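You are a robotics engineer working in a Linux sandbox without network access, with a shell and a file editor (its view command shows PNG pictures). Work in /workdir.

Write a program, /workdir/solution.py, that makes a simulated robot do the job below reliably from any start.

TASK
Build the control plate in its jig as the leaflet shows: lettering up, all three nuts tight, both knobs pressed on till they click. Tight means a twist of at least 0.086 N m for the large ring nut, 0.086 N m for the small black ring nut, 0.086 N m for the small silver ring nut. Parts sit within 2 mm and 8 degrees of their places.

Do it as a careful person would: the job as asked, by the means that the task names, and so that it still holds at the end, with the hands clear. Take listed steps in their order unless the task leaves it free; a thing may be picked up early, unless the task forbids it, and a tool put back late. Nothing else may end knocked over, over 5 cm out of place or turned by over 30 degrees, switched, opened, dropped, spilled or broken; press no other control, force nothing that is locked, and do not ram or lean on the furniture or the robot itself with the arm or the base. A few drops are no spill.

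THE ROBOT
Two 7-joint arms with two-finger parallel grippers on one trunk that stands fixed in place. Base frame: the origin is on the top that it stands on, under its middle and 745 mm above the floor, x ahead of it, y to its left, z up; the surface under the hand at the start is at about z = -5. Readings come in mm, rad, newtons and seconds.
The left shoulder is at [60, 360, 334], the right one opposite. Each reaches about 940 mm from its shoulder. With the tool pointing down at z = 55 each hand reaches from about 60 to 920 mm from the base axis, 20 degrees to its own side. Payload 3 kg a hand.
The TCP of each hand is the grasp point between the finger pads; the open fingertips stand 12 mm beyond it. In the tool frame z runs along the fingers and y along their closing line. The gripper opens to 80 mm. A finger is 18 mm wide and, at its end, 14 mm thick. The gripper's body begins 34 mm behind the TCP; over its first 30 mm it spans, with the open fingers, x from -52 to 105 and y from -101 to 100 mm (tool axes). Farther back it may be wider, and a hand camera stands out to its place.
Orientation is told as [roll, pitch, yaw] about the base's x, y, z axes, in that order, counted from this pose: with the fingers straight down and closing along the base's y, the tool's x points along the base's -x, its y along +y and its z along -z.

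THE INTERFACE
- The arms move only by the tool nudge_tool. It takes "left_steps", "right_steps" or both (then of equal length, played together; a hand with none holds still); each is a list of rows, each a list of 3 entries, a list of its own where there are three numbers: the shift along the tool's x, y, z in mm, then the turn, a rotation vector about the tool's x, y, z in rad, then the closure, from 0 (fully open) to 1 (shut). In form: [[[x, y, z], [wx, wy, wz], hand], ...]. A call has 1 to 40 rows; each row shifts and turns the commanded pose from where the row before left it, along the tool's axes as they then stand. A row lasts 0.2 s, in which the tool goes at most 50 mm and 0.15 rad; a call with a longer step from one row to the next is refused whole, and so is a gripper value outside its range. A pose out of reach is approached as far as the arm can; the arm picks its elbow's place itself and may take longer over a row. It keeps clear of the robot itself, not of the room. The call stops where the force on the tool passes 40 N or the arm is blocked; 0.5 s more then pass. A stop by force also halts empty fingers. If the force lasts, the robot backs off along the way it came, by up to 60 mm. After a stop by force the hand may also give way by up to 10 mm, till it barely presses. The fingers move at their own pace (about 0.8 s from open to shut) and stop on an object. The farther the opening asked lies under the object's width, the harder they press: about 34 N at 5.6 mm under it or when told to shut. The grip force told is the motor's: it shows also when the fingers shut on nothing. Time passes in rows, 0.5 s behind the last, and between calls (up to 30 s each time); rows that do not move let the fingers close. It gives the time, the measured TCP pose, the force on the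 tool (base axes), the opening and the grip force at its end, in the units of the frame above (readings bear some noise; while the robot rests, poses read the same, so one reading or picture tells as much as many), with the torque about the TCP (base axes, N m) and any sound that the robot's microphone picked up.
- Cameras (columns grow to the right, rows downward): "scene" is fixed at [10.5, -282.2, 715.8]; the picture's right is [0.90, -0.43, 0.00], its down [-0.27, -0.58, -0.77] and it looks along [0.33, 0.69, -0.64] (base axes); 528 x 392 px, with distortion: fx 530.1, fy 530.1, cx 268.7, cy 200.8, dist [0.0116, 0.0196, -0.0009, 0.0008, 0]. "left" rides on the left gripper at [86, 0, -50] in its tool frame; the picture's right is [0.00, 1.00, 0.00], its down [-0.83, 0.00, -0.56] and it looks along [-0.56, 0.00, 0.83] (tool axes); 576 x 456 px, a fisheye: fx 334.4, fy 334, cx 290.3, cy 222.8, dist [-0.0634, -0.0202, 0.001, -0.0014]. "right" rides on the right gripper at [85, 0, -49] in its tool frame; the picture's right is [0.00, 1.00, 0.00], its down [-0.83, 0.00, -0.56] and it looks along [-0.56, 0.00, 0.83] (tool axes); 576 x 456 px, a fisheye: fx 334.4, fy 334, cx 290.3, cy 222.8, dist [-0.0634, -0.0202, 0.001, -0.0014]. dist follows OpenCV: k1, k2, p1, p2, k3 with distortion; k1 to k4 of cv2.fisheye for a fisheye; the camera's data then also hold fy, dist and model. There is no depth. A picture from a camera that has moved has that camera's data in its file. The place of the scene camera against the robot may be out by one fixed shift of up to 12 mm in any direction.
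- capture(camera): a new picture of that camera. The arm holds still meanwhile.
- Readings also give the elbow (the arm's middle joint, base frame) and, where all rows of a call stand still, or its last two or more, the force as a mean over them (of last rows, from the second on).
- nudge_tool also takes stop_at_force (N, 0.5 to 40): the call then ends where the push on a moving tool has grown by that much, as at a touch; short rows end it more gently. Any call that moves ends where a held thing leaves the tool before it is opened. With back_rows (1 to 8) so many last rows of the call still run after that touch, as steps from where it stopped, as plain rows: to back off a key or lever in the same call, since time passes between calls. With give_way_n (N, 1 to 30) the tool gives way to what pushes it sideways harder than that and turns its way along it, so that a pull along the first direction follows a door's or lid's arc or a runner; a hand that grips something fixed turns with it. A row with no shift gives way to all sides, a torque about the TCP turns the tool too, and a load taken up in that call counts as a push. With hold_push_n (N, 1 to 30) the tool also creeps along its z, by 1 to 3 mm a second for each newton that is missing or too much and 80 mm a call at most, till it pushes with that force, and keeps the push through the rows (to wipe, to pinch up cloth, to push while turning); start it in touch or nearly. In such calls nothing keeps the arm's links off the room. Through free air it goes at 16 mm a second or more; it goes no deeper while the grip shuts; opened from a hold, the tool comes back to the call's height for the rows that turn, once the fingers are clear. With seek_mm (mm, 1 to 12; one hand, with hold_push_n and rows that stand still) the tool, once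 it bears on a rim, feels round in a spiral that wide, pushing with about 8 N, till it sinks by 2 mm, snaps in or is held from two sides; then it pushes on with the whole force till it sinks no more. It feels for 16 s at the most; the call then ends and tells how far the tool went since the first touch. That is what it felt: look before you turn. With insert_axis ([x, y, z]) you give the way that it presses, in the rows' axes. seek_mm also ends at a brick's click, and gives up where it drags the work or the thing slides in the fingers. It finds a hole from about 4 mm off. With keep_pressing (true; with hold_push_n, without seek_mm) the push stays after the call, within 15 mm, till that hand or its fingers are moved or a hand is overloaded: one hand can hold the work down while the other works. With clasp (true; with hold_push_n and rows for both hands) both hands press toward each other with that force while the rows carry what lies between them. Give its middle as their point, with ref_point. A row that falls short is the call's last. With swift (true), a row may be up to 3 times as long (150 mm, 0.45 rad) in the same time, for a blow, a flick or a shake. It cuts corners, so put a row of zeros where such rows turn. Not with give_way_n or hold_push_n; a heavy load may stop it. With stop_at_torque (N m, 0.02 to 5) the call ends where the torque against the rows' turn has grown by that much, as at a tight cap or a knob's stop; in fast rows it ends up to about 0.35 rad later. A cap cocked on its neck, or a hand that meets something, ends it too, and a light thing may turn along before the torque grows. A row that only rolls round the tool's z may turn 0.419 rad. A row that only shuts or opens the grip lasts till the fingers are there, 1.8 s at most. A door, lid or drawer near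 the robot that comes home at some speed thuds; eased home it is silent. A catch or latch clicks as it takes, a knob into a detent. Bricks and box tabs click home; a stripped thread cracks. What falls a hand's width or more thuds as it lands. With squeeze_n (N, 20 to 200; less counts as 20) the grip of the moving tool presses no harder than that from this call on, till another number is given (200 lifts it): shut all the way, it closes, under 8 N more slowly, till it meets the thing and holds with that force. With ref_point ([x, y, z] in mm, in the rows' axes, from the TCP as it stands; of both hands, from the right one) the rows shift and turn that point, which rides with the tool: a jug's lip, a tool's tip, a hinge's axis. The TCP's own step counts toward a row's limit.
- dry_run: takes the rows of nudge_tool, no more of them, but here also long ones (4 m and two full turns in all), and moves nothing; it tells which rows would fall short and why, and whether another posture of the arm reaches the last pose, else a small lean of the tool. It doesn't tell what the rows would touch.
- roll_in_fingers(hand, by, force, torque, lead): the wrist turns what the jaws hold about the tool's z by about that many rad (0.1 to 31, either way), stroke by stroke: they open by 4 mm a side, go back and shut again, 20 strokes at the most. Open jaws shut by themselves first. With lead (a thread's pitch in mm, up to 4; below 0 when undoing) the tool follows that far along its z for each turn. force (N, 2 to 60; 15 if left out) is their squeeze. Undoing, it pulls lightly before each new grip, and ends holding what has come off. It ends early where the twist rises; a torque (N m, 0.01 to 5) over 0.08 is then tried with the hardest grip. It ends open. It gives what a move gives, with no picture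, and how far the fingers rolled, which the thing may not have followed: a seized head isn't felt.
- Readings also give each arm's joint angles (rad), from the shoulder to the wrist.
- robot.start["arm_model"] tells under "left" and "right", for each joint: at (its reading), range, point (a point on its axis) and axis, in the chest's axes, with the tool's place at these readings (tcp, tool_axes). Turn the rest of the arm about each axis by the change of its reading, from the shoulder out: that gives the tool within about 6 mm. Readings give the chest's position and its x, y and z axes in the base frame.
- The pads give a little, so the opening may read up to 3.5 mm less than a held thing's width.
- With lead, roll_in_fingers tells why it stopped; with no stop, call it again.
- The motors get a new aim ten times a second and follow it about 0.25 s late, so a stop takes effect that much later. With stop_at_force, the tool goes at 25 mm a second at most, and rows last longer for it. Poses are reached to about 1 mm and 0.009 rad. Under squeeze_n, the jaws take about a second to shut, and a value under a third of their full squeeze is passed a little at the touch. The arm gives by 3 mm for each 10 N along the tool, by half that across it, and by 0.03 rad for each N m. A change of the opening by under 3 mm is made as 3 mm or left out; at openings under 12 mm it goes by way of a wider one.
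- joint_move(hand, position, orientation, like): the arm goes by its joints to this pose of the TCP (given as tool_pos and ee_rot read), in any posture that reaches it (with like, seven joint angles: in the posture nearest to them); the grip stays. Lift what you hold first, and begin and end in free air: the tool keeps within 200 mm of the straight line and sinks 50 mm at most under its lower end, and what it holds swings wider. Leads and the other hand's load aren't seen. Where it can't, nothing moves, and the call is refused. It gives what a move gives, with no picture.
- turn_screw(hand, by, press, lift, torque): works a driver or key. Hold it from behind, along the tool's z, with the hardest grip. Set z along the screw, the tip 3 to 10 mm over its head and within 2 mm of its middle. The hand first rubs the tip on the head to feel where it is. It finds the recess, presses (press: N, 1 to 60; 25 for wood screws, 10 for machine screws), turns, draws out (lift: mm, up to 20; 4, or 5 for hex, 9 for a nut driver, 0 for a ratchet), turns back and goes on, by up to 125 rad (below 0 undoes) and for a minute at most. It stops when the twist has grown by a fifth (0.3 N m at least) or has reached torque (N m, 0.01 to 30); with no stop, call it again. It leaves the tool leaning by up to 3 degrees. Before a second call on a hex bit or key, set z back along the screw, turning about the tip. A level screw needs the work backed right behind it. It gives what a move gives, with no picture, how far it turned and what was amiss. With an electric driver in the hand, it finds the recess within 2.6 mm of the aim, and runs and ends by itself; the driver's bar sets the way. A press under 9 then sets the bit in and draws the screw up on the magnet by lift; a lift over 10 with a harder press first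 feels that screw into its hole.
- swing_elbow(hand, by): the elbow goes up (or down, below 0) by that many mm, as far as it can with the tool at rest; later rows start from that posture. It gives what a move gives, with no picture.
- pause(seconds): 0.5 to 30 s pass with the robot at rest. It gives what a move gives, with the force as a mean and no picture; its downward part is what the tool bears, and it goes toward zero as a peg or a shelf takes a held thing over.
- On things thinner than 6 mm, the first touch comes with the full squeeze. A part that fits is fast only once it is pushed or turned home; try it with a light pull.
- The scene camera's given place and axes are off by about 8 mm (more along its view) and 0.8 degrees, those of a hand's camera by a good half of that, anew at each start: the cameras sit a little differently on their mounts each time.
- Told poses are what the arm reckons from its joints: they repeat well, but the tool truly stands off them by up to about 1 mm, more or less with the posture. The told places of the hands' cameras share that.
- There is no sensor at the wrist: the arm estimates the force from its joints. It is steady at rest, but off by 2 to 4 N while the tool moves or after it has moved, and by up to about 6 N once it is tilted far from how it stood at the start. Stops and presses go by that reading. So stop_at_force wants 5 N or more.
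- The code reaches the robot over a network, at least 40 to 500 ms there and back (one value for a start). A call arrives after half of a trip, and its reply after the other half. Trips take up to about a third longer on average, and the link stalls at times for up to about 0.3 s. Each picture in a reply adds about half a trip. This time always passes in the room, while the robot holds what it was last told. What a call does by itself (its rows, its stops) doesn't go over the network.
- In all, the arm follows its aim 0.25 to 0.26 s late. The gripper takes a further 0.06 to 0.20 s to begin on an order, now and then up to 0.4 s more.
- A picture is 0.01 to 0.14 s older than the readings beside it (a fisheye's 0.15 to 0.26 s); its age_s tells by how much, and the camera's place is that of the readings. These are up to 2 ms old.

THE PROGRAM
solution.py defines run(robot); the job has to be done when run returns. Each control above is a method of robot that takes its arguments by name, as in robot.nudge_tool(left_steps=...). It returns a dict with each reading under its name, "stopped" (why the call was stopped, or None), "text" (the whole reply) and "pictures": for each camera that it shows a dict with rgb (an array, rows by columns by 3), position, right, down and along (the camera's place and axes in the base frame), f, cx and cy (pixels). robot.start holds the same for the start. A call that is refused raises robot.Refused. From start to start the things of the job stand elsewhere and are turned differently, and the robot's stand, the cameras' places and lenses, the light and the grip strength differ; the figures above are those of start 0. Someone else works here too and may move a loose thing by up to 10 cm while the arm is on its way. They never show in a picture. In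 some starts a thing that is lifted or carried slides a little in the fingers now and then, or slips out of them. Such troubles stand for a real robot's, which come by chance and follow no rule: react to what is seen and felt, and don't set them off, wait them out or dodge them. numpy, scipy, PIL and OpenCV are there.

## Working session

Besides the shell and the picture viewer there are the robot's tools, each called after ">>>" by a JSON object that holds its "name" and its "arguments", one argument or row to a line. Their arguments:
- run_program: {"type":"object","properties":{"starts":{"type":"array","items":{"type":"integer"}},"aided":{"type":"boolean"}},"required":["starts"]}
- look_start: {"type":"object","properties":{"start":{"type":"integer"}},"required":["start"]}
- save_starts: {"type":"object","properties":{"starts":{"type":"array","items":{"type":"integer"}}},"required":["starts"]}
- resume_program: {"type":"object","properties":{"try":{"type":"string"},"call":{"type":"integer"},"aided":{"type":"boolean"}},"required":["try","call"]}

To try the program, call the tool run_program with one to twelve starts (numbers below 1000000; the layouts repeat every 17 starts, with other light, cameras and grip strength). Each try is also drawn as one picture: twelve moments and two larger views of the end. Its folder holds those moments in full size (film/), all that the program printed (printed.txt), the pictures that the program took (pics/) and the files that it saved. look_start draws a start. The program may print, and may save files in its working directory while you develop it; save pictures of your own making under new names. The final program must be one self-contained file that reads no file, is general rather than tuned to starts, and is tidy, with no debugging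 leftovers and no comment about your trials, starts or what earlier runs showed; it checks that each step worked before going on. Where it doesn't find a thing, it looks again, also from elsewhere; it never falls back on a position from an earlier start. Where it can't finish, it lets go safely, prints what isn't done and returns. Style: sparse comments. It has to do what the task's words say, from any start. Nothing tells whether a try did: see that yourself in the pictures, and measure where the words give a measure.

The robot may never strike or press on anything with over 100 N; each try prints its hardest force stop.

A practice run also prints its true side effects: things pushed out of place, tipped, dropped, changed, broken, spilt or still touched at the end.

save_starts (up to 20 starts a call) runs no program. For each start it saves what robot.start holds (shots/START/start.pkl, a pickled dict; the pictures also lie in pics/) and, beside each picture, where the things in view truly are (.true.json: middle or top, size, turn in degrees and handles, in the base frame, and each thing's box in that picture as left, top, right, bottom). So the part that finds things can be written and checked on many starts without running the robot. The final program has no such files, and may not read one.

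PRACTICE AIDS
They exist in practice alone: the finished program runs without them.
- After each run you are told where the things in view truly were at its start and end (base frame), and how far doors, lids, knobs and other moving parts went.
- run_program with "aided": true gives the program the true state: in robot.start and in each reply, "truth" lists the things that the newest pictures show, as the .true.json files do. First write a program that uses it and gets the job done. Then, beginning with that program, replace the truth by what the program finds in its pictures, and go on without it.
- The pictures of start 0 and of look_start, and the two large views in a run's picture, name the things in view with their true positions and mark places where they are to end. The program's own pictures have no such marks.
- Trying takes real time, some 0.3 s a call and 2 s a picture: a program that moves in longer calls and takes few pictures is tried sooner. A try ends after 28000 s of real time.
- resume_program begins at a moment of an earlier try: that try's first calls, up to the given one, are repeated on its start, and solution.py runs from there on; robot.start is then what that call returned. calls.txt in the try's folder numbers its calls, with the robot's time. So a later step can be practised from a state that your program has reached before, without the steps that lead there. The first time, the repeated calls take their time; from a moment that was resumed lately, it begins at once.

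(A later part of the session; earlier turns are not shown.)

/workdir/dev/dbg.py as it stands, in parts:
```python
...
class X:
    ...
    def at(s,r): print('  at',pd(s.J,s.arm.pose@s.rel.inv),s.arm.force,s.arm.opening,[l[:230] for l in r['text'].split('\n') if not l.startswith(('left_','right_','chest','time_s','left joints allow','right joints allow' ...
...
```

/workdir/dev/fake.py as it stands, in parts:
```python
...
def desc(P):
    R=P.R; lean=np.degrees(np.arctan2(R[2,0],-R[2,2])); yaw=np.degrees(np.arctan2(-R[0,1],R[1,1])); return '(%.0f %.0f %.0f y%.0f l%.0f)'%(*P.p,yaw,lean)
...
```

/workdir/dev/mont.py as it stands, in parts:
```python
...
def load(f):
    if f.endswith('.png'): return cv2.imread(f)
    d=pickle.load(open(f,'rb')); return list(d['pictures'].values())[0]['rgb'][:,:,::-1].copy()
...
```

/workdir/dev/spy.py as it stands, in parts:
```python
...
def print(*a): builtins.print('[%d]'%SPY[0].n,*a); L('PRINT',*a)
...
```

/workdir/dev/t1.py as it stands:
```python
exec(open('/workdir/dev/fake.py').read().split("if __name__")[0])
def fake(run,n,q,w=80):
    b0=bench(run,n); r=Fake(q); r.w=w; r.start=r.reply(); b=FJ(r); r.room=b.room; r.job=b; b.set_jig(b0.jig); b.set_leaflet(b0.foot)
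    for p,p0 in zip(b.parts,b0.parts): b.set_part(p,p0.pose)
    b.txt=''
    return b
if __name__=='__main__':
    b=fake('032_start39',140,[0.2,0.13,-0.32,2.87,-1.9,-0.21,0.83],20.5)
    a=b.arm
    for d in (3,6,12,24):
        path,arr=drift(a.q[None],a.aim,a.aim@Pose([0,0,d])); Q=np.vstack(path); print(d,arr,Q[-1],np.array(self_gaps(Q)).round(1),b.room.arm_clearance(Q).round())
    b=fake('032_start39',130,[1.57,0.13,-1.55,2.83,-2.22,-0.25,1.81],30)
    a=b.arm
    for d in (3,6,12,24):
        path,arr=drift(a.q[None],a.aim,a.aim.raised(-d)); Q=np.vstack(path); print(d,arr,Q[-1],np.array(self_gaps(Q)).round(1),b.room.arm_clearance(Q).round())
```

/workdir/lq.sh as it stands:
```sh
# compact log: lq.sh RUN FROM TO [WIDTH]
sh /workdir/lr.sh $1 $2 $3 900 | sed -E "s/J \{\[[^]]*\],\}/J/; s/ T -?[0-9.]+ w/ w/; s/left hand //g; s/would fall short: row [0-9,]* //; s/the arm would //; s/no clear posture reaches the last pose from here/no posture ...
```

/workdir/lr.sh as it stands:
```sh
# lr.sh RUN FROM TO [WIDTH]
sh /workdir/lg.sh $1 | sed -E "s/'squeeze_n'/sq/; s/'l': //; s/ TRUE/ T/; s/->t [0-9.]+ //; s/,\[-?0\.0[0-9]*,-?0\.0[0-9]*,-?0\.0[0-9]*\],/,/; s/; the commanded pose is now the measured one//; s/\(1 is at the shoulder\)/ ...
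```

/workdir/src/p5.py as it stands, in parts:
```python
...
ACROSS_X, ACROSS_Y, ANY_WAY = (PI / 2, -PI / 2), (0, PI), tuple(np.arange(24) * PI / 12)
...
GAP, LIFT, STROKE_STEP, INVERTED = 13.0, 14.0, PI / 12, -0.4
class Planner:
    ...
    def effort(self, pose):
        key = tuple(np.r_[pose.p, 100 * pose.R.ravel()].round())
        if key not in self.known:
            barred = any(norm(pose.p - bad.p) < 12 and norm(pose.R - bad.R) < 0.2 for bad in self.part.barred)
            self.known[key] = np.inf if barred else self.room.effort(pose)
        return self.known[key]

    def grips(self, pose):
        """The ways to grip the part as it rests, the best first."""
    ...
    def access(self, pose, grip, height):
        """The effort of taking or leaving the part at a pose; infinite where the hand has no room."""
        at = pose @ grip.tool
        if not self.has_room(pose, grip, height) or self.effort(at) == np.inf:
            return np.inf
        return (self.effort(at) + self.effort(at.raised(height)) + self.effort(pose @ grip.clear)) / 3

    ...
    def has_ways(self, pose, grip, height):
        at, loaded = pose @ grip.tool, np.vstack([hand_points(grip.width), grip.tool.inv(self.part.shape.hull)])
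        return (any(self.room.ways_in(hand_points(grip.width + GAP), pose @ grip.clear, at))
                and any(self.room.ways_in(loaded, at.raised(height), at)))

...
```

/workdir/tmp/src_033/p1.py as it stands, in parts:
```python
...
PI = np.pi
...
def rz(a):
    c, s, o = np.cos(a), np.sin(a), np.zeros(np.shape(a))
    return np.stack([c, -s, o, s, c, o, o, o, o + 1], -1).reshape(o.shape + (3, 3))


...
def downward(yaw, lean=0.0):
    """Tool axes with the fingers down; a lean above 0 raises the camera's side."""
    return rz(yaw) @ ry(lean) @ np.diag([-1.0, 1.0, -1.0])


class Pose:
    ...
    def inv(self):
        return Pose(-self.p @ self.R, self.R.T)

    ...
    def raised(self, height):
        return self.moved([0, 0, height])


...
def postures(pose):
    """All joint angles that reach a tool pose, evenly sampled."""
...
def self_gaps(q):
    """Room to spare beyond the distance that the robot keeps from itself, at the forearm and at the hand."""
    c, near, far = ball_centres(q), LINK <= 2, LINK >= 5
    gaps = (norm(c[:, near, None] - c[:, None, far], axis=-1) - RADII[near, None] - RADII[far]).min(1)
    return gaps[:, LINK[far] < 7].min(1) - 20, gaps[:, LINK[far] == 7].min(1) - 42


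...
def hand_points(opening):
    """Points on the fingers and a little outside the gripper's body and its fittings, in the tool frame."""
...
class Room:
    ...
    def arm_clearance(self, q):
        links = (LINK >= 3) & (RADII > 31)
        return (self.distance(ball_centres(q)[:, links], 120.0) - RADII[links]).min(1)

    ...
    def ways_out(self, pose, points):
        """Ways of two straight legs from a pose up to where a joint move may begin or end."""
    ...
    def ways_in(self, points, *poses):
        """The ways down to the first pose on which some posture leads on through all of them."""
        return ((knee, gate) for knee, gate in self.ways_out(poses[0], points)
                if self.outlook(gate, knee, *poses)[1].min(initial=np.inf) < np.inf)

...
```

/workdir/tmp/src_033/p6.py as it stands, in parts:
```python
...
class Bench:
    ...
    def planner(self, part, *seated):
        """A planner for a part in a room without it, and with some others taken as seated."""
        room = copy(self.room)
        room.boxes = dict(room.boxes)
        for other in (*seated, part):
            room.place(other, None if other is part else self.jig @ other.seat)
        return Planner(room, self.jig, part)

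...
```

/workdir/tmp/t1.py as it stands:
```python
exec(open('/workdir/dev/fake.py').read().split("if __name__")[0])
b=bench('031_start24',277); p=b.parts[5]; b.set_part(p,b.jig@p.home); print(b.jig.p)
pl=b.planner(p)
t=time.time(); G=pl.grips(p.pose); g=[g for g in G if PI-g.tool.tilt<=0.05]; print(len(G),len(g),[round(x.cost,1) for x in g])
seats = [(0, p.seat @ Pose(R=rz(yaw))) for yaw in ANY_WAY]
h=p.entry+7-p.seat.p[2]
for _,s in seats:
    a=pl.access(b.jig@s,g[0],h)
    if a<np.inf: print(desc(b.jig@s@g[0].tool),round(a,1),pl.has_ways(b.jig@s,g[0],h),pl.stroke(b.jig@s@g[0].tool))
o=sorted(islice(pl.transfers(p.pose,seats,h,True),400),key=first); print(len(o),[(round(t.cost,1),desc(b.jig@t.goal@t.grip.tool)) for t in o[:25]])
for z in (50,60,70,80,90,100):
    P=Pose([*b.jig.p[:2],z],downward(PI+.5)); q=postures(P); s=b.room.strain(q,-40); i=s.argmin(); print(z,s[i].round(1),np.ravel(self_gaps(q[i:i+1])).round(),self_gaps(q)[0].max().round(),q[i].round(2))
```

```bash
cd /workdir && ls runs/034_start39/s*.pkl | tr '\n' ' '; cat > tmp/a1.py <<'E'
exec(open('/workdir/dev/t1.py').read().split("if __name__==")[0])
b=fake('034_start39',576,[0.2,-0.5,-0.32,2.5,0,1.3,0.],60)
p=b.parts[4]
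for dar in (0,7):
    b.room.daring=dar
    pl=b.planner(p)
    G=[g for g in pl.grips(p.pose) if PI-g.tool.tilt<0.05]
    h=p.entry+7-p.seat.p[2]
    print('daring',dar)
    print('take',[(desc(p.pose@g.tool)[-9:],round(pl.access(p.pose,g,LIFT),1),pl.has_ways(p.pose,g,LIFT)) for g in G if pl.access(p.pose,g,LIFT)<np.inf])
    g=G[0]
    for yaw in ANY_WAY:
        goal=b.jig@p.seat@Pose(R=rz(yaw)); at=goal@g.tool
        a=pl.access(goal,g,h)
        if pl.effort(at)<np.inf:
            loaded=np.vstack([hand_points(g.width), g.tool.inv(p.shape.hull)])
            print(desc(at),round(a,1),[round(pl.effort(at.raised(z)),1) for z in (0,20,33,45,60)],'out',len(list(pl.room.ways_out(goal@g.clear,hand_points(g.width+GAP)))),len(list(pl.room.ways_out(at.raised(h),loaded))),'in',any(pl.room.ways_in(hand_points(g.width+GAP),goal@g.clear,at)),any(pl.room.ways_in(loaded,at.raised(h),at)))
E
python3 tmp/a1.py
```

```text
runs/034_start39/s028.pkl runs/034_start39/s059.pkl runs/034_start39/s1027.pkl runs/034_start39/s1070.pkl runs/034_start39/s128.pkl runs/034_start39/s1314.pkl runs/034_start39/s1381.pkl runs/034_start39/s1415.pkl runs/034_start39/s168.pkl runs/034_start39/s173.pkl runs/034_start39/s174.pkl runs/034_start39/s175.pkl runs/034_start39/s176.pkl runs/034_start39/s177.pkl runs/034_start39/s178.pkl runs/034_start39/s179.pkl runs/034_start39/s180.pkl runs/034_start39/s1810.pkl runs/034_start39/s1919.pkl runs/034_start39/s195.pkl runs/034_start39/s1975.pkl runs/034_start39/s264.pkl runs/034_start39/s310.pkl runs/034_start39/s375.pkl runs/034_start39/s403.pkl runs/034_start39/s439.pkl runs/034_start39/s530.pkl runs/034_start39/s577.pkl runs/034_start39/s623.pkl runs/034_start39/s652.pkl runs/034_start39/s689.pkl runs/034_start39/s718.pkl runs/034_start39/s997.pkl daring 0
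take [('y-83 l-0)', np.float64(3.9), True), ('32 y7 l0)', np.float64(4.0), True), ('2 y22 l0)', np.float64(10.4), True), ('2 y82 l0)', np.float64(9.8), True), ('2 y97 l0)', np.float64(3.9), True), (' y112 l0)', np.float64(2.2), True), (' y127 l0)', np.float64(2.1), True), (' y157 l0)', np.float64(2.1), True), ('y172 l-0)', np.float64(2.2), True), ('-173 l-0)', np.float64(4.0), True), ('-158 l-0)', np.float64(10.4), True), ('y-98 l-0)', np.float64(9.8), True)]
(236 433 62 y-23 l-0) inf [np.float64(5.1), np.float64(7.8), np.float64(inf), np.float64(inf), np.float64(9.9)] out 13 0 in True False
(236 433 62 y67 l0) inf [np.float64(4.9), np.float64(6.9), np.float64(inf), np.float64(inf), np.float64(9.2)] out 13 0 in True False
(236 433 62 y157 l0) inf [np.float64(5.1), np.float64(7.1), np.float64(inf), np.float64(inf), np.float64(9.4)] out 13 0 in True False
(236 433 62 y172 l-0) inf [np.float64(2.8), np.float64(4.9), np.float64(inf), np.float64(inf), np.float64(9.3)] out 15 0 in True False
(236 433 62 y-173 l-0) inf [np.float64(2.6), np.float64(4.7), np.float64(inf), np.float64(inf), np.float64(9.3)] out 15 0 in True False
(236 433 62 y-158 l-0) inf [np.float64(2.7), np.float64(4.8), np.float64(inf), np.float64(inf), np.float64(9.3)] out 15 0 in True False
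(236 433 62 y-143 l-0) inf [np.float64(2.7), np.float64(4.7), np.float64(inf), np.float64(inf), np.float64(9.3)] out 15 0 in True False
(236 433 62 y-128 l-0) inf [np.float64(2.6), np.float64(4.7), np.float64(inf), np.float64(inf), np.float64(9.3)] out 15 0 in True False
(236 433 62 y-113 l-0) inf [np.float64(4.8), np.float64(6.8), np.float64(inf), np.float64(inf), np.float64(9.3)] out 13 0 in True False
daring 7
take [('y-83 l-0)', np.float64(3.9), True), ('y-68 l-0)', np.float64(13.6), True), ('2 y-8 l0)', np.float64(12.6), True), ('32 y7 l0)', np.float64(4.0), True), ('2 y22 l0)', np.float64(10.4), True), ('2 y82 l0)', np.float64(9.8), True), ('2 y97 l0)', np.float64(3.9), True), (' y112 l0)', np.float64(2.2), True), (' y127 l0)', np.float64(2.1), True), (' y157 l0)', np.float64(2.1), True), ('y172 l-0)', np.float64(2.2), True), ('-173 l-0)', np.float64(4.0), True), ('-158 l-0)', np.float64(10.4), True), ('y-98 l-0)', np.float64(9.8), True)]
(236 433 62 y-38 l-0) inf [np.float64(19.6), np.float64(22.6), np.float64(inf), np.float64(inf), np.float64(13.9)] out 13 0 in True False
(236 433 62 y-23 l-0) inf [np.float64(5.1), np.float64(7.8), np.float64(inf), np.float64(inf), np.float64(9.9)] out 13 0 in True False
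(236 433 62 y-8 l0) inf [np.float64(21.3), np.float64(24.5), np.float64(inf), np.float64(inf), np.float64(12.5)] out 15 0 in True False
(236 433 62 y67 l0) inf [np.float64(4.9), np.float64(6.9), np.float64(inf), np.float64(inf), np.float64(9.2)] out 13 0 in True False
(236 433 62 y82 l0) inf [np.float64(16.1), np.float64(19.1), np.float64(inf), np.float64(inf), np.float64(14.5)] out 13 0 in True False
(236 433 62 y142 l0) inf [np.float64(19.4), np.float64(22.5), np.float64(inf), np.float64(inf), np.float64(16.2)] out 13 0 in True False
(236 433 62 y157 l0) inf [np.float64(5.1), np.float64(7.1), np.float64(inf), np.float64(inf), np.float64(9.4)] out 13 0 in True False
(236 433 62 y172 l-0) inf [np.float64(2.8), np.float64(4.9), np.float64(inf), np.float64(inf), np.float64(9.3)] out 15 0 in True False
(236 433 62 y-173 l-0) inf [np.float64(2.6), np.float64(4.7), np.float64(inf), np.float64(inf), np.float64(9.3)] out 15 0 in True False
(236 433 62 y-158 l-0) inf [np.float64(2.7), np.float64(4.8), np.float64(inf), np.float64(inf), np.float64(9.3)] out 15 0 in True False
(236 433 62 y-143 l-0) inf [np.float64(2.7), np.float64(4.7), np.float64(inf), np.float64(inf), np.float64(9.3)] out 15 0 in True False
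(236 433 62 y-128 l-0) inf [np.float64(2.6), np.float64(4.7), np.float64(inf), np.float64(inf), np.float64(9.3)] out 15 0 in True False
(236 433 62 y-113 l-0) inf [np.float64(4.8), np.float64(6.8), np.float64(inf), np.float64(inf), np.float64(9.3)] out 13 0 in True False
(236 433 62 y-98 l-0) inf [np.float64(16.2), np.float64(19.1), np.float64(inf), np.float64(inf), np.float64(12.1)] out 13 0 in True False
```

```bash
cd /workdir && cat > tmp/a1.py <<'E'
exec(open('/workdir/dev/t1.py').read().split("if __name__==")[0])
b=fake('034_start39',576,[0.2,-0.5,-0.32,2.5,0,1.3,0.],60)
for xy in ((236,433),(242,381),(248,329)):
  for z in (62,75,85,95,107,122,140):
    at=Pose([*xy,z],downward(np.radians(-158)))
    q=postures(at)
    if not len(q): print(xy,z,'none'); continue
    f,h=self_gaps(q); fr=b.room.arm_clearance(q)
    ok=(h>-4)&(fr>8)
    i=np.where(ok,f,-99).argmax()
    print(xy,z,len(q),ok.sum(),'best forearm %.1f hand %.1f free %.0f'%(f[i],h[i],fr[i]),q[i].round(2), '| any room: %.1f'%f[h>-4].max())
E
python3 tmp/a1.py; sh lq.sh 034_start39 740 775 250
```

```text
(236, 433) 62 62 62 best forearm 54.4 hand 24.9 free 54 [ 2.55 -0.16 -2.83  2.82  2.86 -0.17  0.38] | any room: 54.4
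(236, 433) 75 72 72 best forearm 37.9 hand 23.7 free 54 [-0.83  0.12  0.54  2.83  2.86 -0.22  0.37] | any room: 37.9
(236, 433) 85 75 75 best forearm 17.5 hand 23.6 free 54 [-1.15  0.09  0.87  2.84  2.86 -0.25  0.37] | any room: 17.5
(236, 433) 95 70 70 best forearm -3.9 hand 18.0 free 54 [-1.6   0.08  1.32  2.84  2.86 -0.29  0.37] | any room: -3.9
(236, 433) 107 61 61 best forearm -7.3 hand 2.0 free 54 [ 1.02 -0.1  -1.3   2.85  2.86 -0.33  0.37] | any room: -7.3
(236, 433) 122 52 52 best forearm 7.9 hand 6.4 free 54 [ 1.72  0.13 -2.23  2.85 -2.86 -0.39 -0.39] | any room: 7.9
(236, 433) 140 39 19 best forearm 17.9 hand 10.0 free 54 [-1.21 -0.19  0.7   2.85 -2.86 -0.46 -0.39] | any room: 17.9
(242, 381) 62 64 64 best forearm 47.6 hand 19.2 free 54 [ 2.83 -0.15 -2.83  2.85  2.86 -0.16  0.67] | any room: 47.6
(242, 381) 75 69 69 best forearm 28.3 hand 17.9 free 54 [-0.59  0.1   0.59  2.86  2.86 -0.21  0.66] | any room: 28.3
(242, 381) 85 66 66 best forearm 4.0 hand 17.7 free 54 [-0.98  0.08  0.99  2.86  2.86 -0.25  0.66] | any room: 4.0
(242, 381) 95 64 64 best forearm -15.8 hand 9.0 free 54 [-1.51  0.08  1.51  2.86  2.86 -0.28  0.66] | any room: -15.8
(242, 381) 107 63 37 best forearm -10.6 hand -2.3 free 54 [ 1.13 -0.1  -1.13  2.87  2.86 -0.33  0.65] | any room: -10.6
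(242, 381) 122 52 16 best forearm 6.0 hand 6.7 free 54 [-2.33  0.14  2.33  2.87  2.86 -0.39  0.65] | any room: 6.0
(242, 381) 140 39 12 best forearm 14.7 hand 7.0 free 54 [-2.5   0.21  2.51  2.87  2.86 -0.46  0.65] | any room: 14.7
(248, 329) 62 63 63 best forearm 54.5 hand 23.5 free 54 [-2.78 -0.16  2.83  2.82 -2.86 -0.17  0.16] | any room: 54.5
(248, 329) 75 72 72 best forearm 37.9 hand 23.0 free 54 [-0.27  0.12  0.54  2.83  2.86 -0.22  0.93] | any room: 37.9
(248, 329) 85 73 73 best forearm 17.5 hand 23.1 free 54 [ 2.55 -0.09 -2.28  2.84  2.86 -0.25  0.93] | any room: 17.5
(248, 329) 95 70 70 best forearm -3.9 hand 9.4 free 54 [ 2.1  -0.08 -1.82  2.84  2.86 -0.29  0.93] | any room: -3.9
(248, 329) 107 61 61 best forearm -7.3 hand 6.7 free 54 [-1.57  0.1   1.84  2.85  2.86 -0.33  0.93] | any room: -7.3
(248, 329) 122 52 52 best forearm 7.9 hand 6.4 free 54 [ 2.28  0.13 -2.23  2.85 -2.86 -0.39  0.17] | any room: 7.9
(248, 329) 140 39 19 best forearm 17.9 hand 10.0 free 54 [-0.65 -0.19  0.7   2.85 -2.86 -0.46  0.17] | any room: 17.9
740 J p [250.9,441.7,105.0] [0.0,-0.007,-2.238] F [1.4,0.8,1.0] w 18.0 30.7 q [0.93,0.16,-1.5,2.81,-2.68,-0.36,-0.11]
741 J p [251.4,441.4,105.2] [0.0,-0.007,-2.241] F [0.9,0.0,0.7] w 18.0 30.4 q [0.93,0.15,-1.49,2.8,-2.7,-0.36,-0.08]
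743 N {sf: 12,(4,[-12.9,-7.1,4.9],1.0)} p [237.9,436.0,100.2] [-0.01,-0.002,-2.239] F [1.7,1.3,0.3] w 18.0 29.8 q [1.03,0.15,-1.59,2.85,-2.69,-0.33,-0.09]
745 N {sf: 12,(2,[-0.1,0.0,4.8],1.0)} p [237.4,436.3,95.9] [-0.01,-0.002,-2.239] F [0.1,0.3,0.9] w 18.0 30.1 q [0.95,0.17,-1.54,2.86,-2.62,-0.32,-0.19]
   ## in hand large nut [0.3,0.1,0.1,-0.0,-0.0,0.0] [(0.93),(0.91),(0.93),(0.91)]
   ## jig [-0.4,-0.8,0.1,-0.0,-0.0,0.1] 0.9
748 N {sf: 12,(1,[-0.1,-0.5,2.2],1.0)} p [237.1,436.6,93.7] [0.002,-0.009,-2.24] F [0.6,0.2,0.7] w 18.0 29.5 q [0.87,0.16,-1.48,2.86,-2.6,-0.31,-0.24]
750 N {sf: 6,(11,[-0.0,0.1,12.4],1.0)} p [237.0,435.9,81.7] [-0.007,-0.005,-2.239] F [-0.2,0.5,1.2] w 18.0 30.2 q [0.66,0.18,-1.3,2.88,-2.48,-0.28,-0.38]
752 N {sf: 6,(4,[0.2,-0.0,3.7],1.0)} p [237.5,436.6,77.6] [-0.007,-0.005,-2.239] F [1.3,-0.6,0.6] w 18.0 29.7 q [0.59,0.18,-1.24,2.89,-2.43,-0.26,-0.44]
753 J p [237.2,436.0,77.7] [-0.007,-0.005,-2.239] F [0.4,-0.1,0.8] w 18.0 29.7 q [0.51,0.17,-1.14,2.87,-2.52,-0.26,-0.32]
754 J p [237.1,435.9,77.6] [-0.005,-0.005,-2.239] F [0.8,1.0,1.1] w 18.0 30.0 q [0.41,0.15,-1.0,2.85,-2.62,-0.25,-0.19]
756 N {sf: 6,(3,[-0.0,-0.1,2.5],1.0)} p [237.1,436.3,75.2] [-0.005,-0.005,-2.239] F [-0.4,-0.1,1.0] w 18.0 30.0 q [0.37,0.15,-0.98,2.86,-2.6,-0.24,-0.23]
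758 N {sf: 6,(2,[-0.0,0.0,2.0],1.0)} p [237.2,436.3,73.7] [-0.005,-0.005,-2.239] F [-0.3,0.0,0.3] w 18.0 30.1 q [0.34,0.16,-0.95,2.86,-2.57,-0.23,-0.26]
760 N {sf: 6,(17,[0.1,0.1,19.2],1.0)} p [237.5,436.4,66.7] [-0.005,-0.005,-2.239] F [-0.5,0.6,2.5] w 17.6 30.1 q [0.22,0.17,-0.87,2.87,-2.49,-0.21,-0.37] TOUCH 8
   ## put large nut [0.4,-0.1,4.5,-0.0,-0.0,-0.1]
762 N {'hold_push_n': 4,'ref_point': [-3.564,-0.054,0.0],(7,[0,0,0],[0.0,0.0,1.3],1.0)} p [238.1,432.4,66.6] [-0.002,-0.004,2.743] F [1.4,2.3,5.8] w 17.6 30.2 q [-0.05,0.15,-0.46,2.83,-2.82,-0.19,-1.22]
763 N {sq: 200,(2,[0,0,0],[0,0,0],0.61)} p [238.0,432.4,66.6] [-0.002,-0.004,2.742] F [0.3,1.0,0.4] w 31.7 0.1 q [-0.05,0.15,-0.46,2.83,-2.82,-0.19,-1.22]
765 N {sf: 12,(6,[-0.0,-0.0,-20.0],0.61)} p [238.8,432.0,85.6] [-0.002,-0.004,2.742] F [-0.4,0.9,-0.6] w 31.7 0.1 q [0.36,0.09,-0.84,2.83,-2.88,-0.26,-1.13]
   ## jig [0.0,-0.3,0.2,0.0,-0.0,0.3] 0.94
   ## over_seat large nut score 0.71 proud 4.9
   ## seen large nut c766 0.71 [235.2 433.2  54.1] yaw -83.1 tilt 0.3
767 N {sq: 200,(2,[0,0,0],[0,0,0],0.61)} p [238.1,432.3,85.3] [0.004,-0.005,2.747] F [0.3,0.6,-0.4] w 31.7 0.1 q [0.34,0.1,-0.83,2.83,-2.87,-0.26,-1.15]
768 J p [238.1,432.3,85.4] [0.004,-0.005,2.747] F [0.0,0.1,0.1] w 31.7 0.1 q [0.5,0.11,-1.03,2.84,-2.77,-0.27,-1.28]
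770 N {sf: 12,(2,[0.0,0.0,-7.2],0.61)} p [238.6,432.2,92.9] [0.004,-0.004,2.749] F [0.2,0.1,-0.1] w 31.7 0.0 q [0.61,0.08,-1.1,2.83,-2.88,-0.29,-1.13]
771 J p [238.6,432.3,92.8] [0.002,-0.005,2.747] F [0.3,0.8,-1.7] w 31.7 0.0 q [0.74,0.1,-1.25,2.84,-2.8,-0.29,-1.23]
773 N {sf: 12,(4,[-1.3,-0.1,0.0],[-0.024,-0.026,-0.488],0.61)} p [237.2,432.4,92.6] [0.017,-0.04,-3.049] F [0.2,0.3,-0.2] w 31.7 0.1 q [0.79,0.2,-1.39,2.85,-2.55,-0.35,-1.07]
774 J p [237.4,432.6,92.6] [0.017,-0.039,-3.051] F [0.0,0.5,0.3] w 31.7 0.0 q [0.71,0.16,-1.27,2.83,-2.66,-0.34,-0.94]
775 J p [237.3,432.5,92.6] [0.017,-0.039,-3.051] F [0.5,0.2,-0.7] w 31.7 0.0 q [0.66,0.15,-1.21,2.83,-2.71,-0.33,-0.87]
```

```bash
cd /workdir && sh lq.sh 034_start39 100 130 200; echo ...; sh lq.sh 034_start39 166 215 220
```

```text
100 J p [202.9,578.6,157.4] [0.0,-0.175,2.185] F [0.8,0.4,-0.1] w 10.4 30.2 q [0.56,-0.15,-1.24,2.7,2.53,-0.57,-1.09]
102 N {sf: 12,(3,[1.5,-0.0,8.6],1.0)} p [203.0,579.5,148.8] [0.0,-0.174,2.183] F [-0.6,0.2,0.4] w 10.4 29.8 q [0.7,-0.11,-1.39,2.69,2.56,-0.53,-1.13]
104 N {sf: 12,(3,[1.8,0.2,8.6],1.0)} p [202.6,578.1,140.2] [0.0,-0.174,2.183] F [-0.1,0.4,0.6] w 10.4 30.1 q [0.9,-0.12,-1.57,2.71,2.5,-0.51,-1.05]
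106 N {sf: 12,(5,[3.0,-0.3,17.4],1.0)} p [203.6,578.9,122.5] [-0.004,-0.183,2.185] F [-0.1,0.3,1.2] w 10.4 29.7 q [1.19,-0.18,-1.81,2.74,2.31,-0.5,-0.82]
108 N {sf: 12,(9,[6.2,0.2,34.5],1.0)} p [203.5,578.6,86.7] [-0.004,-0.182,2.185] F [0.0,-0.1,0.6] w 10.4 29.5 q [1.5,-0.28,-2.08,2.81,1.97,-0.46,-0.41]
110 N {sf: 7,(39,[8.0,0.2,45.0],1.0)} p [203.1,579.1,53.1] [-0.004,-0.182,2.185] F [-0.5,0.3,0.6] w 10.4 30.4 q [1.7,-0.37,-2.28,2.88,1.59,-0.46,-0.02] TOUCH 30
111 N {sq: 200,(2,[0,0,0],[0,0,0],0.71)} p [203.2,579.1,53.1] [-0.004,-0.182,2.185] F [-0.3,0.2,0.5] w 23.4 0.0 q [1.7,-0.37,-2.28,2.88,1.59,-0.46,-0.02]
113 N {sf: 12,(8,[-0.0,-0.0,-30.0],0.71)} p [206.3,574.5,82.4] [-0.004,-0.183,2.185] F [0.3,0.5,-0.3] w 23.4 0.0 q [1.55,-0.29,-2.1,2.83,1.92,-0.46,-0.34]
   ## PRINT Trying again: the arm finds no way to [235. 434.  78.].
115 N {sf: 12,(6,[-4.2,-0.1,-22.9],0.71)} p [206.2,574.6,104.9] [-0.004,-0.183,2.185] F [-0.7,-0.2,-1.1] w 23.4 0.1 q [1.36,-0.24,-1.93,2.78,2.14,-0.48,-0.59]
116 J p [300.8,588.4,111.1] [-0.112,-0.201,0.946] F [-1.1,0.9,1.2] w 23.4 0.0 q [1.37,0.2,-1.86,2.92,1.35,0.21,-0.85]
117 J p [244.6,579.4,164.5] [0.002,0.347,0.003] F [-0.1,-0.4,0.8] w 23.4 0.1 q [1.53,0.55,-2.14,2.9,0.29,0.86,-0.98]
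118 N {sq: 200,(2,[0,0,0],[0,0,0],0.0)} p [245.1,579.1,164.8] [0.002,0.347,0.003] F [-0.3,0.5,1.7] w 79.9 0.1 q [1.53,0.56,-2.14,2.9,0.3,0.86,-0.97]
120 N {sq: 200,(2,[0,0,0],[0,0,0],0.25)} p [245.1,579.1,164.8] [0.002,0.347,0.003] F [-0.4,0.5,1.6] w 59.8 0.1 q [1.53,0.56,-2.14,2.9,0.3,0.86,-0.97]
121 J p [337.3,581.1,110.5] [-0.065,-0.166,0.206] F [-1.1,0.6,0.3] w 59.8 0.2 q [1.26,0.17,-1.79,2.85,1.0,0.33,-1.27]
122 J p [324.3,575.7,115.4] [-0.068,-0.302,0.663] F [0.6,-1.0,-0.6] w 59.8 0.0 q [1.05,-0.28,-1.5,2.83,1.62,-0.26,-1.5]
123 J p [206.7,585.9,125.8] [0.0,-0.149,1.049] F [0.2,0.0,0.1] w 59.8 0.0 q [0.65,-0.4,-1.34,2.84,2.03,-0.5,-1.78]
125 J p [315.6,558.2,124.8] [0.085,-0.251,0.614] F [-0.9,0.6,0.7] w 59.8 0.1 q [1.32,-0.17,-1.64,2.76,1.99,-0.35,-1.77]
126 J p [376.6,555.8,172.9] [0.377,-0.18,-1.11] F [-0.1,-0.3,-0.5] w 59.8 0.1 q [1.47,0.75,-1.88,2.87,1.58,0.82,-2.78]
127 J p [201.5,568.7,124.8] [0.002,-0.15,-1.569] F [-0.2,0.1,0.4] w 59.8 0.1 q [1.1,1.05,-1.74,2.99,1.27,1.23,-3.42]
   ## resolve [124,128] 0.62 [203.  578.2  14. ] tilt 0
   ## seen toggle switch c124 0.62 [203.1 578.2  13.7] yaw -113.3 tilt 0.1
   ## PLAN toggle switch cost 4.6 w 16.5 dare 0 [-0.  1. 28.] (204 578 42 y157 l-10) (237 433 50 y-173 l-10) True [-52.   0.  10.] tilt 0
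129 N {sq: 200,(2,[0,0,0],[0,0,0],0.63)} p [202.0,568.7,124.8] [0.0,-0.15,-1.567] F [-0.3,0.1,0.6] w 29.9 0.0 q [1.1,1.05,-1.74,2.99,1.27,1.23,-3.42]
130 J p [312.1,560.8,131.8] [0.218,-0.314,-0.886] F [-0.8,-0.5,0.1] w 29.9 0.1 q [1.3,0.68,-1.85,2.94,1.55,0.92,-2.73]
...
167 N {sf: 12,(12,[-0.0,-0.0,-44.6],0.63)} p [243.6,433.9,93.8] [0.0,-0.175,-3.032] F [-1.0,-0.1,-0.2] w 29.2 0.2 q [1.87,-0.31,-2.04,2.75,2.52,-0.51,0.53]
   ## jig [0.4,0.7,0.2,0.0,-0.0,-0.1] 0.95
   ## over_seat toggle switch score 0.63 proud 0.7
   ## seen toggle switch c168 0.63 [236.6 433.   23.2] yaw -84.2 tilt 0.2
   ## BUILT toggle switch
   ## PLAN blue pot cost 5.0 w 17.6 dare 0 [-0.  1. 28.] (321 273 41 y-26 l-10) (243 382 50 y-173 l-10) True [ 0.  0. 10.] tilt 0
170 N {sf: 12,(3,[-2.1,0.0,-11.7],0.63)} p [243.9,434.2,105.8] [0.0,-0.175,-3.032] F [-0.2,-0.7,-0.7] w 29.2 0.1 q [1.78,-0.28,-1.96,2.74,2.59,-0.54,0.45]
171 J p [435.9,630.7,216.6] [-0.611,0.105,2.627] F [-0.4,0.1,-0.4] w 29.2 0.0 q [1.51,-0.1,-1.79,2.58,1.56,-0.43,0.67]
172 J p [592.4,650.3,378.8] [-0.968,-0.325,1.996] F [-1.1,0.8,0.4] w 29.2 0.1 q [1.27,0.12,-1.64,2.42,0.61,-0.28,0.84]
173 J p [635.8,560.7,378.9] [-0.991,-0.314,1.831] F [-7.9,-4.0,3.6] w 28.8 0.0 q [1.36,0.1,-1.61,2.44,0.42,-0.31,1.0] stopped (left hand): the force on the tool passed its limit at 137 N (the readings are from after the 
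   ## PRINT Trying again: the arm was stopped.
   ## PLAN blue pot cost 5.0 w 17.6 dare 0 [-0.  1. 28.] (321 273 41 y-26 l-10) (243 382 50 y-173 l-10) True [ 0.  0. 10.] tilt 0
174 J p [637.0,554.7,380.6] [-1.007,-0.335,1.81] F [-12.4,-2.9,4.9] w 28.8 0.0 q [1.37,0.09,-1.6,2.44,0.42,-0.34,0.97] stopped (left hand): the force on the tool passed its limit at 52 N (the readings are from after the 
   ## PRINT Trying again: the arm was stopped.
   ## PLAN blue pot cost 5.0 w 17.6 dare 0 [-0.  1. 28.] (321 273 41 y-26 l-10) (243 382 50 y-173 l-10) True [ 0.  0. 10.] tilt 0
175 J p [639.7,546.2,380.8] [-1.023,-0.339,1.785] F [-10.3,-3.7,2.1] w 24.8 0.0 q [1.35,0.06,-1.57,2.45,0.4,-0.37,0.96] stopped (left hand): the force on the tool passed its limit at 45 N (the readings are from after the
   ## PRINT Trying again: the arm was stopped.
   ## PLAN blue pot cost 5.0 w 17.6 dare 0 [-0.  1. 28.] (321 273 41 y-26 l-10) (243 382 50 y-173 l-10) True [ 0.  0. 10.] tilt 0
176 J p [641.6,539.1,382.1] [-1.035,-0.341,1.766] F [-8.9,-0.9,3.4] w 22.3 0.0 q [1.35,0.04,-1.55,2.45,0.4,-0.39,0.94] stopped (left hand): the force on the tool passed its limit at 44 N (the readings are from after the 
   ## PRINT Trying again: the arm was stopped.
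   ## PLAN blue pot cost 5.0 w 17.6 dare 0 [-0.  1. 28.] (321 273 41 y-26 l-10) (243 382 50 y-173 l-10) True [ 0.  0. 10.] tilt 0
177 J p [643.9,531.8,383.7] [-1.051,-0.34,1.745] F [-7.7,-0.1,-0.4] w 18.7 0.2 q [1.33,0.02,-1.52,2.46,0.36,-0.41,0.94] stopped (left hand): the force on the tool passed its limit at 43 N (the readings are from after the
   ## PRINT Trying again: the arm was stopped.
   ## PLAN blue pot cost 5.0 w 17.6 dare 0 [-0.  1. 28.] (321 273 41 y-26 l-10) (243 382 50 y-173 l-10) True [ 0.  0. 10.] tilt 0
178 J p [648.1,512.6,387.0] [-1.071,-0.349,1.704] F [-1.3,-0.4,-0.4] w 13.3 0.0 q [1.31,-0.02,-1.47,2.46,0.36,-0.44,0.91] stopped (left hand): the force on the tool passed its limit at 56 N (the readings are from after t
   ## PRINT Trying again: the arm was stopped.
   ## PLAN blue pot cost 5.0 w 17.6 dare 0 [-0.  1. 28.] (321 273 41 y-26 l-10) (243 382 50 y-173 l-10) True [ 0.  0. 10.] tilt 0
179 J p [651.2,493.4,390.4] [-1.101,-0.351,1.658] F [0.8,0.2,1.3] w 10.4 0.0 q [1.31,-0.04,-1.45,2.48,0.27,-0.48,0.95] stopped (left hand): the force on the tool passed its limit at 50 N (the readings are from after the 
   ## PRINT Trying again: the arm was stopped.
   ## PLAN blue pot cost 5.0 w 17.6 dare 0 [-0.  1. 28.] (321 273 41 y-26 l-10) (243 382 50 y-173 l-10) True [ 0.  0. 10.] tilt 0
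180 J p [655.0,466.3,394.5] [-1.127,-0.353,1.594] F [-4.4,1.2,0.1] w 10.1 0.2 q [1.31,-0.07,-1.42,2.49,0.18,-0.5,0.99] stopped (left hand): the force on the tool passed its limit at 43 N (the readings are from after the 
   ## PRINT Trying again: the arm was stopped.
   ## PLAN blue pot cost 5.0 w 17.6 dare 0 [-0.  1. 28.] (321 273 41 y-26 l-10) (243 382 50 y-173 l-10) True [ 0.  0. 10.] tilt 0
181 J p [523.4,68.6,370.7] [-1.038,-0.412,0.496] F [1.4,0.2,1.1] w 9.4 0.1 q [1.28,-0.1,-1.0,2.54,-0.98,-0.54,1.65]
182 J p [423.9,133.0,205.1] [-0.457,-0.386,-0.025] F [-0.1,-0.4,1.3] w 9.4 0.1 q [1.21,0.01,-1.04,2.64,-1.68,-0.4,1.84]
183 J p [330.0,271.2,105.4] [0.003,-0.178,-0.45] F [0.2,0.0,1.6] w 9.4 0.0 q [1.37,0.13,-1.31,2.75,-2.34,-0.26,2.0]
184 N {sq: 200,(2,[0,0,0],[0,0,0],0.62)} p [329.9,271.1,105.5] [0.003,-0.178,-0.45] F [0.3,-0.8,1.6] w 30.6 0.1 q [1.37,0.13,-1.31,2.75,-2.35,-0.26,2.01]
185 J p [330.0,271.1,105.5] [0.003,-0.178,-0.45] F [0.3,-0.9,1.5] w 30.6 0.0 q [1.37,0.13,-1.31,2.75,-2.35,-0.26,2.01]
187 N {sf: 12,(6,[17.1,-2.2,11.7],0.62)} p [316.1,274.9,91.9] [0.003,-0.178,-0.45] F [0.6,-0.9,1.3] w 30.6 0.0 q [1.16,0.09,-1.15,2.83,-2.19,-0.18,1.77]
188 J p [316.0,274.8,91.9] [0.003,-0.178,-0.449] F [0.9,-1.6,0.9] w 30.6 0.2 q [1.15,0.09,-1.14,2.84,-2.18,-0.18,1.77]
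189 J p [315.3,275.1,91.0] [0.003,-0.176,-0.45] F [1.1,-1.2,1.0] w 30.6 0.1 q [1.09,0.08,-1.08,2.84,-2.19,-0.18,1.78]
190 J p [315.2,275.1,90.9] [0.003,-0.176,-0.45] F [1.2,-1.1,1.0] w 30.6 0.1 q [1.09,0.08,-1.09,2.84,-2.19,-0.18,1.78]
191 J p [315.2,275.1,90.9] [0.003,-0.176,-0.45] F [1.1,-1.1,0.9] w 30.6 0.0 q [1.09,0.08,-1.09,2.84,-2.19,-0.18,1.78]
192 J p [315.2,275.1,90.9] [0.003,-0.176,-0.45] F [1.2,-1.1,1.0] w 30.6 0.2 q [1.09,0.08,-1.09,2.84,-2.19,-0.18,1.78]
193 J p [315.2,275.1,90.9] [0.003,-0.176,-0.45] F [1.2,-1.1,1.1] w 30.6 0.1 q [1.09,0.08,-1.09,2.84,-2.19,-0.18,1.78]
194 J p [315.2,275.1,90.9] [0.003,-0.176,-0.45] F [1.3,-1.0,1.1] w 30.6 0.0 q [1.09,0.08,-1.09,2.84,-2.19,-0.18,1.78]
195 J p [315.2,275.1,90.9] [0.003,-0.176,-0.45] F [1.3,-1.1,1.2] w 30.6 0.2 q [1.09,0.08,-1.09,2.84,-2.19,-0.18,1.78]
   ## PRINT Trying again: a straight move is out of reach.
   ## PLAN blue pot cost 7.0 w 7.8 dare 0 [ 1.  1. 39.] (322 273 52 y-56 l-10) (243 381 61 y157 l-10) True [ 0.  0. 10.] tilt 0
196 J p [315.2,275.1,90.9] [0.003,-0.176,-0.45] F [1.2,-1.0,1.1] w 30.6 0.1 q [1.09,0.08,-1.09,2.84,-2.19,-0.18,1.78]
198 N {sf: 12,(4,[-2.6,0.1,-14.6],0.62)} p [315.8,274.5,105.4] [0.003,-0.178,-0.45] F [0.1,-0.2,0.0] w 30.6 0.0 q [1.54,0.1,-1.47,2.78,-2.43,-0.24,2.09]
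199 J p [315.7,274.6,105.3] [0.003,-0.178,-0.45] F [0.2,-0.1,0.1] w 30.6 0.0 q [1.54,0.1,-1.47,2.78,-2.43,-0.24,2.09]
200 N {sq: 200,(2,[0,0,0],[0,0,0],0.74)} p [315.7,274.6,105.3] [0.003,-0.178,-0.45] F [0.2,-0.2,0.1] w 20.5 0.1 q [1.54,0.1,-1.47,2.78,-2.43,-0.24,2.09]
201 J p [319.0,277.0,105.6] [0.0,-0.175,-0.976] F [-0.1,-0.3,0.3] w 20.5 0.0 q [0.81,0.09,-0.82,2.75,-2.39,-0.31,1.44]
203 N {sf: 12,(8,[5.0,0.0,28.6],0.74)} p [319.3,276.8,76.7] [0.0,-0.175,-0.974] F [1.2,-1.0,1.6] w 20.5 0.1 q [0.32,0.14,-0.43,2.87,-1.88,-0.22,0.81]
204 J p [319.2,276.9,76.7] [0.0,-0.175,-0.974] F [1.3,-0.1,1.9] w 20.5 0.1 q [0.27,0.14,-0.38,2.86,-1.89,-0.22,0.83]
   ## seen blue pot c205 0.83 [320.7 273.   12.7] yaw 63.1 tilt 0.1
207 N {sf: 12,(1,[1.6,-0.9,-0.1],0.74)} p [317.5,277.3,76.6] [0.0,-0.174,-0.993] F [-0.6,-0.4,1.0] w 20.5 0.1 q [0.26,0.14,-0.38,2.87,-1.9,-0.22,0.81]
208 J p [317.4,277.6,76.4] [-0.002,-0.175,-0.991] F [0.7,0.6,0.8] w 20.5 0.0 q [0.22,0.14,-0.33,2.86,-1.91,-0.21,0.82]
209 J p [317.4,277.4,76.4] [-0.002,-0.175,-0.991] F [0.8,0.5,0.8] w 20.5 0.0 q [0.22,0.14,-0.33,2.86,-1.91,-0.22,0.82]
211 N {sf: 7,(6,[0.1,0.1,6.3],0.74)} p [318.4,276.4,71.0] [-0.002,-0.175,-0.991] F [0.3,-0.8,0.5] w 20.5 0.0 q [-0.1,0.14,-0.03,2.88,-1.83,-0.17,0.72]
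213 N {sf: 7,(6,[0.3,0.0,6.6],0.74)} p [318.6,275.9,64.3] [0.0,-0.176,-0.991] F [0.6,-0.4,1.6] w 20.5 0.1 q [-0.46,0.19,0.34,2.84,-1.98,-0.1,0.86]
215 N {sf: 7,(11,[0.1,0.1,12.7],0.74)} p [319.8,274.4,51.4] [0.0,-0.176,-0.991] F [0.4,0.5,0.6] w 20.5 0.0 q [-0.6,0.28,0.48,2.8,-2.11,-0.04,0.98]
```

```bash
cd /workdir && ls runs/034_start39 | grep -v pkl | head; ls runs/034_start39/film | head -20; python3 - <<'E'
import json,glob,collections
names=collections.Counter()
for f in glob.glob('/workdir/shots/*/pics/*.true.json'):
    d=json.load(open(f))
    for t in (d if isinstance(d,list) else d.get('things',d.get('truth',[]))): names[t['name']]+=1
print(names)
E
```

```text
calls.txt
film
film.png
log.txt
pics
printed.txt
solution.py
00_0s.png
01_66s.png
02_170s.png
03_289s.png
04_589s.png
05_904s.png
06_1300s.png
07_1627s.png
08_2257s.png
09_2795s.png
10_3631s.png
11_3989s.png
Counter({'toggle switch': 135, 'green tone pot': 135, 'brass control plate': 135, 'large ring nut': 135, 'small black ring nut': 135, 'black dome knob': 135, 'small silver ring nut': 135, 'cream dome knob': 135, 'black bobbin': 135, 'control plate leaflet': 132, 'blue volume pot': 129, 'alloy jig': 129, 'bar magnet': 123, 'double-coil pickup leaflet': 120, 'control plate work board': 114, 'steel keeper bar': 81, 'cream bobbin': 66, 'pickup base plate': 6})
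```

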